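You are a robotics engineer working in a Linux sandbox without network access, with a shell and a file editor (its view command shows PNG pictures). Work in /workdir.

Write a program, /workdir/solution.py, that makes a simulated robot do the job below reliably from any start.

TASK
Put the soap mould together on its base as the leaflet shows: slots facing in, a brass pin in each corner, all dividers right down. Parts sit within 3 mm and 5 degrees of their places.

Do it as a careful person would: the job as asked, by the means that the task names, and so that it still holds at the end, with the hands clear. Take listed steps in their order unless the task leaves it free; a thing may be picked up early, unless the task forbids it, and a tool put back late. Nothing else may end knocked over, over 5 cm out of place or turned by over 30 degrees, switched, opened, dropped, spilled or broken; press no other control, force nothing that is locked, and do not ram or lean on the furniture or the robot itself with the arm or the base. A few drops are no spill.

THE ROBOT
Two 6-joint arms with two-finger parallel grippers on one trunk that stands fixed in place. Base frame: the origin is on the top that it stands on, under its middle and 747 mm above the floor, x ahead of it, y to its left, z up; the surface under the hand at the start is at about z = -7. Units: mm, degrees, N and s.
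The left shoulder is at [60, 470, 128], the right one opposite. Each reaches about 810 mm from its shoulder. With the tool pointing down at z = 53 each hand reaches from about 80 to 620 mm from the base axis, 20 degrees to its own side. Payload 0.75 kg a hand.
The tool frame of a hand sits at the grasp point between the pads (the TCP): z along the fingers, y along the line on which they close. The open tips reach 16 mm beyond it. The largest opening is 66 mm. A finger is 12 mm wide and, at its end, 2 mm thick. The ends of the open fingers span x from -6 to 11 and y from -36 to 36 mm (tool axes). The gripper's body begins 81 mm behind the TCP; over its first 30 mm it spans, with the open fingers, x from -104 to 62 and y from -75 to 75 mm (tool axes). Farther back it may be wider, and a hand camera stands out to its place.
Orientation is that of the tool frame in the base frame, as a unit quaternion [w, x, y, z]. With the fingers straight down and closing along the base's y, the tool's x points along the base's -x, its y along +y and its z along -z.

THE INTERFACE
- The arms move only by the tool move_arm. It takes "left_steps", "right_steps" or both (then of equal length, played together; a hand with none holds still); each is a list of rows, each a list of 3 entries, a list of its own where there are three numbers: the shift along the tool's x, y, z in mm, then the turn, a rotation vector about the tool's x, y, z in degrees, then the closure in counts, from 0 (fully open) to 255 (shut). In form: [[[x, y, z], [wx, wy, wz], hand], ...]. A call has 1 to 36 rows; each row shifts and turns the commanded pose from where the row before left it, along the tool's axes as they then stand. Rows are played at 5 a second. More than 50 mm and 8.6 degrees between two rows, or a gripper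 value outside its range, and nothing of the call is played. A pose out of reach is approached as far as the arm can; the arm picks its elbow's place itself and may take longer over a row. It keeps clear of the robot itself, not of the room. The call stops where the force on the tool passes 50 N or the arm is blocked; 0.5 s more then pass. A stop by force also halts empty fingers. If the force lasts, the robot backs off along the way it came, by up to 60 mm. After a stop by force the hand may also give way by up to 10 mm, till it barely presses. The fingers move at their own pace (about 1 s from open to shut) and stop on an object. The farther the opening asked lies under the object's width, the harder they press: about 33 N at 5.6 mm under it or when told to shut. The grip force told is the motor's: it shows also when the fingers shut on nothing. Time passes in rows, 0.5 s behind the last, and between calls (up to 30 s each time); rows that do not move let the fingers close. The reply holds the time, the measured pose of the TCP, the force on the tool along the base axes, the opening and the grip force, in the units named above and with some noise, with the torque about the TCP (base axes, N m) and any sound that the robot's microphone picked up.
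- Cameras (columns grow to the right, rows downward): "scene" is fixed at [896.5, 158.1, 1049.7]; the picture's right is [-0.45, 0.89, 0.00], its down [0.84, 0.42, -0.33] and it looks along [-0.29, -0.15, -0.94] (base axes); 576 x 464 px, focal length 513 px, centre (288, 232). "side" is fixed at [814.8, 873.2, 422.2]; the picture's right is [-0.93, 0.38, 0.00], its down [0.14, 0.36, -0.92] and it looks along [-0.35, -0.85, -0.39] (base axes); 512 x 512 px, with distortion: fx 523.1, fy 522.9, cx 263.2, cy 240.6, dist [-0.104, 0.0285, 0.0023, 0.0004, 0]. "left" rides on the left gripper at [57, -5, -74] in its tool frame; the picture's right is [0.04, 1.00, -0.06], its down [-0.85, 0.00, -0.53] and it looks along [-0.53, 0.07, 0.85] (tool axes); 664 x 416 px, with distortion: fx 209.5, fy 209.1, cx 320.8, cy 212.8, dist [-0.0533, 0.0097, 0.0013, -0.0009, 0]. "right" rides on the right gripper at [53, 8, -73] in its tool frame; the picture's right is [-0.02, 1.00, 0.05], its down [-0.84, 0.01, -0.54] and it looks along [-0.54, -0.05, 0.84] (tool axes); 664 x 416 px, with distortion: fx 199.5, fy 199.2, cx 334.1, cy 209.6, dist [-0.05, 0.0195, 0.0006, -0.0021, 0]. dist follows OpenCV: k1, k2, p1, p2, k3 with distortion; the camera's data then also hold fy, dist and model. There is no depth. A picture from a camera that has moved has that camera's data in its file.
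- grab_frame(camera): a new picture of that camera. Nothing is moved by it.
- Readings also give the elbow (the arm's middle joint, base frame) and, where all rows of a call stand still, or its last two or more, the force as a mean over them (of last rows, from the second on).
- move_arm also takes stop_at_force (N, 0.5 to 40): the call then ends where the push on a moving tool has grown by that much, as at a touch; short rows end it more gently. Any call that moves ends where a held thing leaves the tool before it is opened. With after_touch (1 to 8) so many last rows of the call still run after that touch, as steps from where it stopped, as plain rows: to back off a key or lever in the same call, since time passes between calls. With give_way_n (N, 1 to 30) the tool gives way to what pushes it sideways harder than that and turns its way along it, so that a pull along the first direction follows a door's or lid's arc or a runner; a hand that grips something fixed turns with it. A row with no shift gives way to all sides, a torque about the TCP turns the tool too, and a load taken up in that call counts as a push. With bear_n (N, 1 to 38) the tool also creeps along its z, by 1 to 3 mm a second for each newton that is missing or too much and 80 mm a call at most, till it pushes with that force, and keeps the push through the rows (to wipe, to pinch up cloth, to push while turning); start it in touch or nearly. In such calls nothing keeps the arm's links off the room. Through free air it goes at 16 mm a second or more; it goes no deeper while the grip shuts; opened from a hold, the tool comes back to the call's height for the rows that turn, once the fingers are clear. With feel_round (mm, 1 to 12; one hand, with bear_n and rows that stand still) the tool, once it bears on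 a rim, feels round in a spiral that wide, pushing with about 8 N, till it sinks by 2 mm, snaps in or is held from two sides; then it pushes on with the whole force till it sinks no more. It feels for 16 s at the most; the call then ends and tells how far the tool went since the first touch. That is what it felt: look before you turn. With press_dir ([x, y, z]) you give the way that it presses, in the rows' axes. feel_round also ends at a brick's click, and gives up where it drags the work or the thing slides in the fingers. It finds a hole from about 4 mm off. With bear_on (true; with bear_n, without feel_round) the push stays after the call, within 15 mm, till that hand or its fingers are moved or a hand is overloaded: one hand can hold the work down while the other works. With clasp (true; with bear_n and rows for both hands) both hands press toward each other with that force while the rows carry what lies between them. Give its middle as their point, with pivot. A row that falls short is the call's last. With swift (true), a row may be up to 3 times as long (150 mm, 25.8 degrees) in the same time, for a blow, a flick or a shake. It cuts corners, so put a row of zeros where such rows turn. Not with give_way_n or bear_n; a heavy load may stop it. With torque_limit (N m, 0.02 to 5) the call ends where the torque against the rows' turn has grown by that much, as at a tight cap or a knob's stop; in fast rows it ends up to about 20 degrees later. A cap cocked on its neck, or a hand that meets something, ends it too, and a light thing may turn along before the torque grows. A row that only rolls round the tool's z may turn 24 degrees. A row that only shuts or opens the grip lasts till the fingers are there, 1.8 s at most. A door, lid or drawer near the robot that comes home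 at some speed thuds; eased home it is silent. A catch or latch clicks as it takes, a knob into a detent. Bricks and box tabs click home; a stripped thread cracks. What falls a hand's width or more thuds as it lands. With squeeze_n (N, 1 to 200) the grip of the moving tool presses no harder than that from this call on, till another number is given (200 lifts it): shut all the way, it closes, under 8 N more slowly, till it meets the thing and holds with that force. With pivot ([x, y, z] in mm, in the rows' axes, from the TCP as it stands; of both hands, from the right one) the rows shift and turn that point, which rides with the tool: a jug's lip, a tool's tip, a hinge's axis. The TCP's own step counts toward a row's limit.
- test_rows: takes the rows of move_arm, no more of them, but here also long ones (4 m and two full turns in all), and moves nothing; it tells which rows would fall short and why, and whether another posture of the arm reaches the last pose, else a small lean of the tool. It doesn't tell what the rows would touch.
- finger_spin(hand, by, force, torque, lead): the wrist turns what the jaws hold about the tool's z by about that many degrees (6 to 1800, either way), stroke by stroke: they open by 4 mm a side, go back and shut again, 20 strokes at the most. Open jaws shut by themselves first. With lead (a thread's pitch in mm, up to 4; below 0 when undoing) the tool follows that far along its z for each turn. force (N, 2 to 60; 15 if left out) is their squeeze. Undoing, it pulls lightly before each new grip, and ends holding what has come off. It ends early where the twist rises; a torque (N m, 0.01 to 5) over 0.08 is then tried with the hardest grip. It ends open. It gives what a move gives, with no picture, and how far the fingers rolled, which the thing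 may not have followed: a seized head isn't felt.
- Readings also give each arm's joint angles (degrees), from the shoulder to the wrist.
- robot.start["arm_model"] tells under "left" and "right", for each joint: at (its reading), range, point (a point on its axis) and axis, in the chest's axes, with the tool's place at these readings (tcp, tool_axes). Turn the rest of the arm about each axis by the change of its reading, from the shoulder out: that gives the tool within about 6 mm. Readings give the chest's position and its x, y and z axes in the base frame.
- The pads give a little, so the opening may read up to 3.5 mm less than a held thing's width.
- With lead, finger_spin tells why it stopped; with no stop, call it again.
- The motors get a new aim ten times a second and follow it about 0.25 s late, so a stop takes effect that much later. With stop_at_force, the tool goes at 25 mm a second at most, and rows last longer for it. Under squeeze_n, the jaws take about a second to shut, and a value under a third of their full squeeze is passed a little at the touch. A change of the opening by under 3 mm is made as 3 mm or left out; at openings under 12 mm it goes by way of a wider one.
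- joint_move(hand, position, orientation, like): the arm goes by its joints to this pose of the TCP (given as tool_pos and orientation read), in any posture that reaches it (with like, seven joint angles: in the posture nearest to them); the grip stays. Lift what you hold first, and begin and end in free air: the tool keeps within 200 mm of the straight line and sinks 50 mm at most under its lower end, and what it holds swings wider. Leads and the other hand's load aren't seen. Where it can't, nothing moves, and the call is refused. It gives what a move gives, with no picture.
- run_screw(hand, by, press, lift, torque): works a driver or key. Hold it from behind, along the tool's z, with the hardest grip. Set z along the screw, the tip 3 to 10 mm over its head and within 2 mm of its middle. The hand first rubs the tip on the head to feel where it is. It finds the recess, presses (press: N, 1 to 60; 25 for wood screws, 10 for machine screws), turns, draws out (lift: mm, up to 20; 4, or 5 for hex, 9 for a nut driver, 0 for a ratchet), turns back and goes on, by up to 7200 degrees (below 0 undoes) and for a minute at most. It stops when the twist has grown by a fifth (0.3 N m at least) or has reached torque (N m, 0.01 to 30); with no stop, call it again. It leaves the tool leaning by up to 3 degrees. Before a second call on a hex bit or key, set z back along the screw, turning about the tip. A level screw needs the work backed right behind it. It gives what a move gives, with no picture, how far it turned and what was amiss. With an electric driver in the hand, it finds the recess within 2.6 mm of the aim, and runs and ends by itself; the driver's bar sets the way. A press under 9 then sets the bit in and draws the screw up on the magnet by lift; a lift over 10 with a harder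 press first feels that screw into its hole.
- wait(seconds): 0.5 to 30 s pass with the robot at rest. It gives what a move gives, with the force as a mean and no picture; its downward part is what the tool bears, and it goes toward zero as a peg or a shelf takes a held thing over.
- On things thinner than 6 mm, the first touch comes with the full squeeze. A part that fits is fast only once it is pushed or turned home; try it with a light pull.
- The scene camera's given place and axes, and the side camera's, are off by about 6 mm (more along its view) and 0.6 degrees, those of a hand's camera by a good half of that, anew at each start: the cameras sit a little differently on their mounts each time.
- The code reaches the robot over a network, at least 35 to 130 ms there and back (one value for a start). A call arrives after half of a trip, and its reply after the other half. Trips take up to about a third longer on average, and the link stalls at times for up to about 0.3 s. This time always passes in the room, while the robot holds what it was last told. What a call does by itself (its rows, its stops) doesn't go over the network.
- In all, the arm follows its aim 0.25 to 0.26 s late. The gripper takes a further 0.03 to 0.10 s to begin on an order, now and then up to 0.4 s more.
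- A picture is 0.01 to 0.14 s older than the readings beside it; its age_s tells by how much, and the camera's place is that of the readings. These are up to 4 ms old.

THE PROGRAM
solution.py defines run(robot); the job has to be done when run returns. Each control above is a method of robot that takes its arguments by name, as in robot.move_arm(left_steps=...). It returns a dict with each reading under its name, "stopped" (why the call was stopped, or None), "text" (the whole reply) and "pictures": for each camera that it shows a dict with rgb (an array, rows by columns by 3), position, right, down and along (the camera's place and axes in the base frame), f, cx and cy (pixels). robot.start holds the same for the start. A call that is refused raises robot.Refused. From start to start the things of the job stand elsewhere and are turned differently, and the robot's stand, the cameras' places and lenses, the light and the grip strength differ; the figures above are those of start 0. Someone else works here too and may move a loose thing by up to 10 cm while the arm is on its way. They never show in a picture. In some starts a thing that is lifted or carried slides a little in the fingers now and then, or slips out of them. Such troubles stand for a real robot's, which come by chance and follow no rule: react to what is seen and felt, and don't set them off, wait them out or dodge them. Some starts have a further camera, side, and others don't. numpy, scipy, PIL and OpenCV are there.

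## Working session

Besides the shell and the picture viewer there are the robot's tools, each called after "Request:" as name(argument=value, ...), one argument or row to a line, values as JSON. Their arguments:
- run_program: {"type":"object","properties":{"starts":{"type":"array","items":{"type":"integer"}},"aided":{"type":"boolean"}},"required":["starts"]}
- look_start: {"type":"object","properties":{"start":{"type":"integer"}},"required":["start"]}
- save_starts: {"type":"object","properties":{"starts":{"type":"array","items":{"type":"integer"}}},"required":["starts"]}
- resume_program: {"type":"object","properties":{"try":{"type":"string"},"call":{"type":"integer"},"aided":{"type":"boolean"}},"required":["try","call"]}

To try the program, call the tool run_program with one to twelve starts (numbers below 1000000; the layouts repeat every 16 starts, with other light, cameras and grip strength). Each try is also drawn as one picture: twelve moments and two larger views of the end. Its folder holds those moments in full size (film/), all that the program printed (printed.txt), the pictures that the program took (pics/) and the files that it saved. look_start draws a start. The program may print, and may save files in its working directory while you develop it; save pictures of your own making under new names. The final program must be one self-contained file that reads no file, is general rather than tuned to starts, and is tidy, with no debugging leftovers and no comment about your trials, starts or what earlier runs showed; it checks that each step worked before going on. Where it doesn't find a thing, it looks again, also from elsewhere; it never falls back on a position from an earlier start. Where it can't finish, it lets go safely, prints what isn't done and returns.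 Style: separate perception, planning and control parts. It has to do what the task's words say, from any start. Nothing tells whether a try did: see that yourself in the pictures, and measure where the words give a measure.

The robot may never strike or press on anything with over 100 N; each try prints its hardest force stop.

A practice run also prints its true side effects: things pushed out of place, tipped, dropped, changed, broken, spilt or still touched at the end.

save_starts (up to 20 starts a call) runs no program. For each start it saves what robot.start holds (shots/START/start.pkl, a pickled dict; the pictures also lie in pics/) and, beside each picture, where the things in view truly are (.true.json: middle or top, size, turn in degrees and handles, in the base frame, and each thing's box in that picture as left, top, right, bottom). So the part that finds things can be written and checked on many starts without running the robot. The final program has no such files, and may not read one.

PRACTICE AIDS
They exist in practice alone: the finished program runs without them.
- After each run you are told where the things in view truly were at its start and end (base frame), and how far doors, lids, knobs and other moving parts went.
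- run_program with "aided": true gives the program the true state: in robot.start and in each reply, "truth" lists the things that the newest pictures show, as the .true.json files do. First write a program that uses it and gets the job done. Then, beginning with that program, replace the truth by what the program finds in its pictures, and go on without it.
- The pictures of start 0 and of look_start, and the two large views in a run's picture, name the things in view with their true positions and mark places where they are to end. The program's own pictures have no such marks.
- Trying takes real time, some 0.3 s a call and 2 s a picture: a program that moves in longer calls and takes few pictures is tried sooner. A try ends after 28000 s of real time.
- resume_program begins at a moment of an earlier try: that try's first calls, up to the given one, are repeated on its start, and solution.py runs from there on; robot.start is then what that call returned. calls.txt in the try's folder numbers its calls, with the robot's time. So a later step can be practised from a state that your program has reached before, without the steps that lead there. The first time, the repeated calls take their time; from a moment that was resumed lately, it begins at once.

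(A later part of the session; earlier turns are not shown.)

```bash
cd /workdir; ls; wc -l src/*.py
```

```text
__pycache__
build.py
crop.py
dev
ed.py
mont.py
pics
runs
shots
solution.py
src
src_016
start0
tr.py
v
   210 src/a_geometry.py
   214 src/b_models.py
   361 src/c_vision.py
   128 src/d_calibration.py
   352 src/e_finding.py
   165 src/f_world.py
   174 src/f_world2.py
   208 src/g_planning.py
   438 src/g_planning2.py
   195 src/h_control.py
   174 src/h_control2.py
   177 src/i_skills.py
   246 src/j_job.py
  3042 total
```

```bash
cd /workdir; cat src/j_job.py
```

```text
# ======================================================================================================
# The job
# ======================================================================================================

MOST_SETBACKS = 9


class Job:
    def __init__(self, robot):
        self.world = World()
        self.arms = [Arm(robot, side) for side in ('left', 'right')]
        self.eyes = Eyes(robot, self.world, self.arms)
        self.hands = Hands(self.world, self.arms, self.eyes)
        self.transfers = {}
        self.focus = np.zeros(3)
        self.base_home, self.ready, self.inspected = None, False, False

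    def unknown_terrain(self):
        """The obstacles while a part may stand anywhere."""
        loads = [arm.load for arm in self.arms]
        return Terrain(self.world.table + 75, [body for body in self.world.bodies if body not in loads])

    def overviews(self):
        """Pictures of the whole table, one after the other: from the fixed camera, then from the raised hands."""
        yield self.eyes.scene()
        yield self.eyes.scene()
        for arm in self.arms:
            home = arm.joints
            high = raised(arm, home, self.world.table + 320)
            arm.travel([high])
            views = []
            for tool in overlooks(arm):
                arm.travel([arm.linkage.joints(tool)])
                views.append(self.eyes.of(arm))
            arm.travel([high, home])
            yield from views

    def calibration_views(self):
        views, terrain, boards = [], self.unknown_terrain(), self.world.of_kind(WALL_BOARD, PIN_BOARD)
        for arm in self.arms:
            board = min(boards, key=lambda board: length(board.centre - arm.linkage.shoulder))
            for target, count in ((board, 4), (self.world.base, 5)):
                for tool in calibration_poses(arm, target.centre, terrain, count):
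                    arm.opening = (FULL_OPENING, FULL_OPENING, 20)[len(views) % 3]
                    self.hands.go(arm, tool, terrain)
                    views.append(self.eyes.of(arm))
            self.hands.park(arm, terrain)
        return views

    def survey(self):
        """Finds the things on the table, and calibrates the arms and the cameras by them."""
        for arm in self.arms:
            arm.travel([arm.linkage.joints(parked(arm))])
        for _ in range(3):
            self.eyes.forget()
            if not any(map(self.eyes.find_stands, self.overviews())):
                continue
            before = self.eyes.clarity(self.eyes.scene())
            views, scene = self.calibration_views(), self.eyes.scene()
            unmoved = np.allclose(self.eyes.clarity(scene), before, rtol=0.2, atol=0.02)
            if unmoved and Calibration(self.world, self.arms, [scene], views).run():
                self.eyes.find_leaflet(scene)
                self.eyes.find_missing([scene] + views)
                self.transfers = {kind: Transfers(kind, self.world, self.arms) for kind in SEATS}
                self.base_home, self.focus = self.world.base.pose, self.world.pin_stock
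                return
        raise Trouble('the base, the boards and the leaflet cannot be made out')

    def look_around(self, target, count=3):
        arm = min(self.arms, key=lambda arm: (arm.load is not None, length(arm.linkage.shoulder - target)))
        terrain, views = self.unknown_terrain(), []
        self.hands.park(self.hands.other(arm), terrain)
        arm.opening = FULL_OPENING
        for tool in search_poses(arm, target, terrain, count):
            self.hands.go(arm, tool, terrain)
            views.append(self.eyes.of(arm))
            self.eyes.register(views[-1])
        return views

    def withdraw(self):
        for arm in sorted(self.arms, key=lambda arm: -length(arm.tool.pose[:3, 3] - self.focus)):
            self.hands.park(arm, self.unknown_terrain())

    def take_stock(self):
        """Looks at where the work was, and then at other places for as long as a part is missing."""
        world = self.world
        self.withdraw()
        views = [self.eyes.scene()]
        if world.base in self.eyes.follow_stands(views[0]):
            self.base_home, self.ready = world.base.pose, False
        self.eyes.find_leaflet(views[0])
        for target in (self.focus, world.pin_stock, *(body.centre for body in world.stands)):
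            views += self.look_around(np.r_[target[:2], world.table + 20])
            self.eyes.review(views)
            if not any(map(world.missing, SEATS)):
                break

    def inspect(self, seats):
        """Measures how the parts in these seats sit."""
        parts = [seat.occupant for seat in seats]
        views = self.look_around(np.mean([part.centre for part in parts], 0), 4)
        for part in parts:
            self.eyes.inspect(views, part, in_seat(part))

    def make_ready(self):
        """Draws the base to where its seats are in reach, unless a pin has to be taken out of the way first."""
        world = self.world
        mover = BaseMover(world, self.arms, self.transfers.values(), self.base_home)
        plan = early_pick(world, self.transfers[PIN], world.base.pose if mover.good_enough() else mover.target)
        if plan:
            self.pick(plan)
            return
        self.focus = world.base.centre
        for _ in range(5):
            drag = None if mover.good_enough() else mover.next_drag()
            if drag is None:
                break
            self.hands.drag(*drag)
        self.ready = True

    def fetch(self, kind):
        if not self.world.loose(kind):
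            raise Trouble(f'no {kind} is seen')
        plan = next_pick(self.world, self.transfers, kind)
        by_the_board = length(plan.part.centre - self.world.pin_board.centre) < 260
        if np.isinf(plan.cost) and by_the_board and (drag := board_drag(self.world, self.arms)):
            self.hands.drag(*drag)
        else:
            self.pick(plan)

    def pick(self, plan):
        self.focus = plan.part.centre
        if not np.isfinite(plan.cost):
            self.world.bodies.remove(plan.part)
            raise Trouble(f'no {plan.part.kind} can be reached')
        plan.part.pose = plan.part.pose @ plan.turn
        self.hands.pick(plan.arm, plan.part, plan.grasp)

    def put_away(self, arm):
        spot = free_spot(arm, self.world, self.transfers[arm.load.kind])
        if spot is None:
            raise Trouble(f'there is no room for the {arm.load.kind}')
        self.focus = spot[:3, 3]
        arm.load.moves += 1
        self.hands.put_down(arm, spot)

    def deliver(self, arm):
        """Takes the part in a hand one step further: into a seat, or to the other hand."""
        part = arm.load
        step = self.transfers[part.kind].next_move(arm, self.world.free_seats(part.kind))
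        if isinstance(step, Seating):
            part.pose, self.focus = part.pose @ inverse(step.turn), step.seat.pose[:3, 3]
            self.hands.insert(arm, step.seat)
        elif isinstance(step, Handover):
            self.hands.hand_over(*step)
        else:
            self.put_away(arm)
            if part.moves > 2:
                raise Trouble(f'the {part.kind} cannot be brought to its place')

    def repair(self, seat):
        """Has a closer look at a part that seems not to sit right, and presses it home if need be."""
        seat.repairs += 1
        self.inspect([seat])
        push = seat.faulty and pushing_place(seat, self.arms)
        if push:
            self.hands.push_down(*push)
            self.inspect([seat])

    def recover(self):
        for arm in self.arms:
            if arm.load is not None:
                self.focus = arm.load.centre
                if not arm.holds(arm.grasp.widths):
                    self.world.bodies.remove(arm.load)
                    arm.let_go()
            arm.rise(40)
        self.take_stock()

    def advance(self):
        """Does the next thing that the mould needs; tells whether there was one."""
        kind = next(filter(self.world.free_seats, SEATS), None)
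        holder = next((arm for arm in self.arms if arm.load), None)
        faulty = next((seat for seat in self.world.seats if seat.faulty and seat.repairs < 2), None)
        in_the_way = [part for part in self.world.mould if part.kind == SHORT_WALL and kind == LONG_WALL]
        if holder and holder.load.kind == kind:
            self.deliver(holder)
        elif holder:
            self.put_away(holder)
        elif in_the_way:
            self.pick(self.transfers[SHORT_WALL].best_pick(in_the_way, []))
        elif faulty:
            self.repair(faulty)
        elif kind and not self.ready:
            self.make_ready()
        elif kind:
            self.fetch(kind)
        elif not self.inspected:
            self.inspected = True
            self.inspect(self.world.seats)
        else:
            return False
        return True

    def assemble(self):
        """Goes on until the mould is complete, or until one part has given too much trouble."""
        unsure, setbacks = any(map(self.world.missing, SEATS)), Counter()
        for _ in range(150):
            try:
                if unsure:
                    self.recover()
                elif not self.advance():
                    return
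                unsure = False
            except Trouble:
                unsure = True
                setbacks[len(self.world.mould)] += 1
                if max(setbacks.values()) > MOST_SETBACKS:
                    raise

    def wind_up(self):
        """Lays down what is still held and takes the hands clear."""
        for arm, _ in itertools.product(self.arms, range(2)):
            with suppress(Trouble):
                if arm.load is not None:
                    self.put_away(arm)
        with suppress(Trouble):
            self.withdraw()

    def undone(self):
        if not self.transfers:
            return ['the whole mould']
        return [f'a {seat.kind} ' + ('may not sit right' if seat.occupant else 'is not in its place')
                for seat in self.world.seats if seat.faulty or not seat.occupant]


def run(robot):
    job = Job(robot)
    try:
        job.survey()
        job.assemble()
    except Trouble as trouble:
        print(f'Giving up: {trouble}.')
    job.wind_up()
    print('Not done: ' + '; '.join(job.undone()) if job.undone() else 'The mould is assembled.')
```

```bash
cd /workdir; cat src/i_skills.py src/h_control.py
```

```text
class Hands:
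    """What the two arms can do together."""

    def __init__(self, world, arms, eyes):
        self.world, self.arms, self.eyes = world, arms, eyes

    def other(self, arm):
        return self.arms[1 - self.arms.index(arm)]

    def terrain(self):
        return surroundings(self.world, *[arm.load for arm in self.arms])

    def route(self, arm, goal, terrain=None):
        other = self.other(arm)
        return route(arm, goal, terrain or self.terrain(), loaded_balls(other, other.joints))

    def go(self, arm, goal, terrain=None):
        arm.travel(self.route(arm, goal, terrain)[0])
        if arm.load is not None:
            arm.check_load()

    def park(self, arm, terrain=None):
        goal = arm.linkage.tool(raised(arm, arm.linkage.joints(parked(arm)), self.world.table + 110))
        if arm.miss(goal) > 40:
            self.go(arm, goal, terrain)

    def neighbours(self, part):
        near = [body for body in self.world.of_kind(*SLABS) if length(body.centre - part.centre) < 150]
        return [body for body in self.world.stands + near if body is not part]

    def pick(self, arm, part, grasp):
        def look(spread, arrived=False):
            seen = self.eyes.watch([arm], self.neighbours(part), at_rest(part, spread), arrived=arrived)
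            part.confirm(seen.subject, 0.3 if arrived else 0.2)

        def over(height):
            tool = part.pose @ grasp.poses
            return move(height * unit(UP - tool[2, 1] * tool[:3, 1])) @ tool

        self.park(self.other(arm))
        arm.opening = opening_for(grasp.widths, 30)
        self.go(arm, shift(z=35) @ over(0))
        look(2.5, True)
        part.failed_picks.append(over(0))
        arm.opening = opening_for(grasp.widths, SLACK[part.kind])
        arm.settle(over(18 if part.kind == PIN else 26))
        look(1)
        arm.settle(over(15 if part.kind == PIN else 24))
        tips = hand_points(round(arm.opening))[0]
        grounded = surroundings(self.world).headroom(apply(over(0), tips[tips[:, 2] > PAD[2]]), 0) < 2
        arm.slide(over(-1.2 * grounded), 6, False)
        if arm.miss(over(0)) > 1.5 and not grounded:
            arm.slide(over(0), 6, False)
        if arm.miss(over(0)) > 6:
            raise Trouble(f'something is in the way of the {part.kind}')
        arm.take(part, grasp)
        arm.rise(60)
        arm.check_load()
        part.failed_picks.pop()
        self.eyes.watch([arm], [part], in_grip(arm))

    def hand_over(self, giver, taker, meeting, grasp):
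        part = giver.load

        def look(arrived=False):
            giver.check_load()
            part.confirm(self.eyes.watch([giver, taker], [part], in_grip(giver, 1.5), arrived=arrived).subject, 0.15)

        self.park(taker)
        self.go(giver, meeting @ inverse(part.local))
        taker.opening = opening_for(grasp.widths, 22)
        self.go(taker, part.pose @ backed_off(grasp.poses))
        look(True)
        taker.settle(part.pose @ backed_off(grasp.poses, 28), 1.5)
        look()
        taker.settle(part.pose @ grasp.poses, 1.2)
        giver.check_load()
        held = inverse(part.local)
        taker.take(part, grasp)
        part.given_up.append((giver, held))
        giver.let_go(18)
        giver.slide(giver.tool.pose @ inverse(held) @ backed_off(held), 12)
        self.park(giver)
        self.eyes.watch([taker], [part], in_grip(taker))

    def post_watcher(self, worker, seat, bearing=0):
        """Brings the free hand to where it sees the work; gives the hands that can look."""
        watcher, terrain = self.other(worker), self.terrain()
        watcher.opening = FULL_OPENING
        for tool in lookouts(watcher, worker, seat, terrain, bearing)[:12]:
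            corners, room = self.route(watcher, tool, terrain)
            if room > 20:
                watcher.travel(corners)
                return [worker, watcher]
        return [worker]

    def watch_mould(self, arms, seat, subject, arrived=False):
        mould = [body for body in self.world.mould if body is not subject.node]
        others = [in_place(guide) for guide in seat.guides] + [on_table(self.world.base, 0.6, 0.2)]
        seen = self.eyes.watch(arms, mould, subject, others, arrived)
        self.world.base.confirm(seen.anchors, 0.4 if arrived else 0.3)
        subject.node.confirm(seen.subject, 0.15)
        if seat.kind == SHORT_WALL or (seat.kind == PIN and arrived):
            for guide in seat.guides:
                guide.occupant.confirm(standing(seen.outlines, guide.occupant), 0.31)

    def insert(self, arm, seat):
        """Takes a held part right down into its seat while the other hand watches, and lets go."""
        part, onlookers = arm.load, []
        insertion = Insertion(arm, seat, partial(self.watch_mould, onlookers, seat))
        self.park(self.other(arm))
        self.go(arm, insertion.arrival)
        if seat.kind == PIN and arm.tries:
            self.watch_mould(self.post_watcher(arm, seat, 90), seat, in_grip(arm, WRENCHED), True)
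        onlookers += self.post_watcher(arm, seat)
        insertion.run()
        arm.let_go()
        arm.rise(40)
        self.watch_mould(onlookers, seat, in_seat(part))
        if seat.occupant is part:
            part.ride_on(self.world.base)
        self.park(self.other(arm))

    def push_down(self, arm, seat, touch):
        """Presses a seated part home with the shut fingers."""
        part = seat.occupant
        self.park(self.other(arm))
        arm.opening = 0
        self.go(arm, shift(z=25) @ part.pose @ touch)
        self.watch_mould([arm], seat, in_seat(part), True)
        arm.settle(shift(z=7) @ part.pose @ touch)
        arm.slide(shift(z=-3 - seat.misfit(part).above) @ part.pose @ touch, 2.5, False)
        arm.press(np.outer([4, 8, 12, 15, 15, 15, 8, 2], -UP))
        part.pose = shift(z=min(0, (arm.tool.pose - part.pose @ touch)[2, 3])) @ part.pose
        arm.rise(40)

    def put_down(self, arm, pose):
        part = arm.load
        self.go(arm, shift(z=30) @ pose @ inverse(part.local))
        self.eyes.watch([arm], self.world.stands, in_grip(arm), arrived=True)
        arm.settle(shift(z=6) @ pose @ inverse(part.local))
        arm.slide(shift(z=-2) @ pose @ inverse(part.local), 2, False)
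        arm.relax()
        arm.let_go(14)
        part.pose = shift(z=pose[2, 3] - part.pose[2, 3]) @ part.pose
        arm.rise(45)
        part.confirm(self.eyes.watch([arm], self.world.stands, on_table(part, 1.5, 1, 0.5)).subject, 0.35)

    def drag(self, arm, stand, grasp, width, poses):
        """Pinches the base or a board and draws it over the table, with all that rests on it."""
        steps = inverse(stand.pose) @ poses
        riders = self.world.on_board if stand.kind == PIN_BOARD else []

        def look(shift_spread, turn_spread):
            seen = self.eyes.watch([arm], self.world.stands, on_table(stand, shift_spread, turn_spread))
            for part, place in zip(riders, places):
                part.pose = stand.pose @ place
            stand.confirm(seen.subject, 0.27)

        places = [inverse(stand.pose) @ part.pose for part in riders]
        self.park(self.other(arm))
        arm.opening = width + 12
        self.go(arm, shift(z=30) @ stand.pose @ grasp)
        look(3, 1)
        arm.settle(shift(z=11) @ stand.pose @ grasp)
        arm.slide(shift(z=-2) @ stand.pose @ grasp, 4, False)
        arm.grip(0)
        if arm.holds(width):
            held = inverse(stand.pose) @ arm.tool.pose
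            stand.moves += 1
            arm.haul(stand.pose @ steps @ held)
            stand.pose = stand.pose @ steps[-1]
            stand.pose = move((arm.tool.pose - stand.pose @ held)[:3, 3] * (1, 1, 0)) @ stand.pose
        arm.let_go(10)
        arm.rise(70)
        look(7, 4)

# ======================================================================================================
# Control
# ======================================================================================================


class Arm:
    """One arm, steered joint by joint so that the joints' sag and friction can be made up for."""

    FRICTION = np.array([0.15, 0.51, 0.18, 0.14, 0.17, 0.2])
    ENDS = np.array([(-173, -101, 21, -174, 0, -174), (173, 69, 175, 174, 125, 174)])
    STIFFNESS = np.array([2.0, 2.6, 4.5, 1.0, 2.4, 1.0]) * 1000

    def __init__(self, robot, side):
        self.robot, self.side = robot, side
        self.outward = 1 if side == 'left' else -1
        self.linkage = Linkage(robot.start['chest position'] + SHOULDERS[int(side == 'right')])
        self.root = Node('correction by sight', np.eye(4))
        self.tool = Node('hand', np.eye(4), parent=self.root)
        self.offsets, self.opening = np.zeros(6), FULL_OPENING
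        self.load = self.grasp = None
        self.read(robot.start)
        self.given_mount = self.mount = inverse(self.tool.pose) @ camera_pose(robot.start['pictures'][side])
        self.drift, self.way = np.zeros(6), np.zeros(6)
        self.command = self.aim(self.reading, 0)
        self.long_moves = self.tries = 0

    @property
    def joints(self):
        return self.reading + self.offsets

    def aim(self, reading, way):
        """The command under which the joints, turning this way, come to rest at a reading."""
        frames = self.linkage.frames(reading)
        upper, fore, hand = np.diff([frames[k][:3, 3] @ frames[0][:3, 0] for k in (0, 2, 3, 5)]) / 1000
        lever = np.cross(frames[5][:3, 3] - frames[3][:3, 3], -UP) / 1000
        sag = np.array([0, 3.8 * upper + 2.8 * fore + 0.3 * hand, 1.5 * fore + 0.9 * hand,
                        1.8 * lever @ frames[3][:3, 2], 0.65 * lever @ frames[4][:3, 1], 0])
        return reading + self.drift - sag + way * (self.FRICTION + 0.4 * np.abs(sag))

    def read(self, reply):
        rotation = Rotation.from_quat(np.roll(reply[f'{self.side}_orientation'], -1)).as_matrix()
        pose = frame(rotation, reply[f'{self.side}_tool_pos'])
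        told = np.delete(reply[f'{self.side}_joint angles'], 2) * np.where([1, 0, 0, 1, 0, 1], -self.outward, 1)
        rough = self.linkage.tool(told)
        miss = np.r_[pose[:3, 3] - rough[:3, 3], to_twist(pose @ inverse(rough))[3:]]
        system = np.vstack([self.linkage.jacobian(told), 1.5 * np.eye(6)])
        self.reading = told + np.linalg.lstsq(system, np.r_[miss, np.zeros(6)], rcond=None)[0]
        self.width = reply[f'{self.side}_width']
        self.tool.local, self.tool.shape = self.linkage.tool(self.joints), hand_shape(round(self.width))

    def calibrate(self, offsets, mount):
        self.offsets, self.mount = offsets, mount
        self.tool.local = self.linkage.tool(self.joints)

    def posture(self, poses):
        return self.linkage.joints(inverse(self.root.pose) @ poses)

    def leeway(self, joints):
        """How far the joint that is nearest to its end can still turn."""
        return np.minimum(joints - self.offsets - self.ENDS[0], self.ENDS[1] - joints + self.offsets).min(-1)

    def play(self, commands, **options):
        """Sends joint commands as rows of tool steps."""
        closure = round(255 * (1 - self.opening / FULL_OPENING))
        rows = []
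        for start, end in itertools.pairwise([self.command, *commands]):
            for count in itertools.count(2):
                poses = self.linkage.tool(np.linspace(start, end, count))
                steps = to_twist(inverse(poses[:-1]) @ poses[1:])
                if length(steps[:, :3]).max() < 49 and length(steps[:, 3:]).max() < 8.4:
                    break
            rows += [[step[:3], step[3:], closure] for step in steps.tolist()]
        self.command = commands[-1]
        for first in range(0, len(rows), 36):
            try:
                reply = self.robot.move_arm(**{f'{self.side}_steps': rows[first:first + 36]}, **options)
                self.read(reply)
                stopped = reply['stopped']
            except self.robot.Refused as refusal:
                stopped = refusal
            if stopped:
                self.command, self.long_moves = self.aim(self.reading, 0), 0
                raise Trouble(f'the {self.side} arm stopped: {stopped}')

    def follow(self, path, learning=0.35):
        """Runs along joint angles, one set a row, and learns from where the joints end up."""
        commands, driven, reached = [self.command], np.zeros(6, bool), self.reading
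        for target in np.asarray(path) - self.offsets:
            going = np.abs(target - reached) > 0.02
            way = np.where(going, np.sign(target - reached), self.way)
            if len(commands) == 1 and (way != self.way).any():
                commands.append(np.where(way != self.way, self.aim(reached, 0.7 * way), self.command))
            self.way, driven, reached = way, driven | going, np.where(going, target, reached)
            commands.append(np.where(going, self.aim(target, way), commands[-1]))
        self.play(commands[1:])
        self.drift = self.drift + learning * driven * (self.command - self.aim(self.reading, self.way))

    def surprise(self):
        """How far the command is from the one that the readings call for, and the worst of that in the main joints."""
        excess = self.command + self.drift - self.aim(self.reading, self.way)
        return excess, np.abs(excess[[0, 1, 2, 4]]).max()

    def travel(self, corners):
        """A long move through joint postures. The drift of the command is reckoned out afterwards."""
        path, self.root.pose = [], np.eye(4)
        for start, end in itertools.pairwise([self.joints, *corners]):
            step = to_twist(inverse(self.linkage.tool(start)) @ self.linkage.tool(end))
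            rows = max(length(step[:3]) / 32, length(step[3:]) / 6.5, np.abs(end - start).max() / 7.5)
            path += list(np.linspace(start, end, int(rows + 1.95))[1:])
        if path:
            before = path[-2] if len(path) > 1 else self.joints
            self.follow(path[:-1] + [before + share * (path[-1] - before) for share in (0.6, 0.9, 1)], 0)
        if len(path) > 3:
            if self.surprise()[1] > 0.6:
                self.follow(path[-1] - np.outer([0.6, 0.3, 0.1, 0, 0], self.way), 0)
            excess, worst = self.surprise()
            self.long_moves = 1 if worst > 0.9 else self.long_moves + 1
            self.command = self.command - excess / min(self.long_moves, 8)
            self.drift = 0.4 * self.surprise()[0]

    def slide(self, pose, pace=10.0, free=True):
        """A straight move of so many mm a row, ending gently."""
        step = to_twist(inverse(self.tool.pose) @ pose)
        rows = int(max(length(step[:3]), 3 * length(step[3:])) / pace) + 1
        shares = np.r_[np.arange(1, rows), rows - 0.25, rows] / rows
        path = self.posture(between(self.tool.pose, pose, shares))
        if np.abs(np.diff([self.joints, *path], axis=0)).max() > 25 or self.leeway(path[-1]) < 0:
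            raise Trouble(f'the {self.side} arm cannot go straight there')
        self.follow(path, 0.35 * free)

    def rise(self, height):
        """Goes straight up, as far as the arm's reach allows."""
        poses = shift(z=np.arange(height, 0, -5)) @ self.tool.pose
        path = self.posture(poses)
        fine = (np.abs(path - self.joints).max(1) < 50) & (self.leeway(path) > 0.1)
        if fine.any():
            self.slide(poses[fine][0], 8, False)

    def haul(self, poses):
        """Pulls something heavy along a path, making up for the lag that it causes."""
        drift, path = self.drift, self.posture(poses)
        self.follow(np.vstack([np.linspace(a, b, 4)[1:] for a, b in itertools.pairwise([self.joints, *path])]), 0.7)
        if 3 < self.miss(poses[-1]) < 30:
            self.follow(path[[-1, -1]], 0)
        self.drift = drift
        self.relax()

    def miss(self, pose):
        step = to_twist(inverse(self.tool.pose) @ pose)
        return max(length(step[:3]), 2 * length(step[3:]))

    def settle(self, pose, tolerance=0.9):
        """Goes to a pose in free air and corrects until it is there."""
        for _ in range(4):
            if self.miss(pose) < tolerance:
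                break
            self.slide(pose)

    def press(self, forces):
        """Bears on what the tool touches with one force after the other, a row each. The last one stays."""
        torques = np.degrees(np.asarray(forces, float) @ self.linkage.jacobian(self.joints)[:3])
        self.play([self.aim(self.reading, np.clip(8 * twist, -1, 1)) + twist for twist in torques / self.STIFFNESS])

    def relax(self):
        self.way = np.zeros(6)
        self.play([self.aim(self.reading, 0)])

    def grip(self, opening, squeeze=200):
        rows = 2 + int(abs(opening - self.width) / 13)
        self.opening = opening
        self.play([self.command] * rows, squeeze_n=squeeze)

    def holds(self, width):
        return max(width - 3.5, 0.3 * width) < self.width < width + 3

    def take(self, part, grasp):
        """Shuts the fingers on a part, which centres it between the pads."""
        self.grip(0)
        if not self.holds(grasp.widths):
            self.grip(opening_for(max(grasp.widths, self.width), 8))
            raise Trouble(f'the {part.kind} is not between the fingers')
        part.ride_on(self.tool)
        part.local = from_twist(to_twist(part.local @ grasp.poses) * (1, 0, 1, 0, 1, 0)) @ inverse(grasp.poses)
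        self.load, self.grasp, self.tries = part, grasp, 0

    def check_load(self):
        if not self.holds(self.grasp.widths):
            raise Trouble(f'the {self.load.kind} has slipped out')

    def let_go(self, slack=8):
        if self.load is not None and self.load.parent is self.tool:
            self.load.ride_on(None)
        self.load = self.grasp = None
        self.grip(opening_for(self.width + 1, slack))
```

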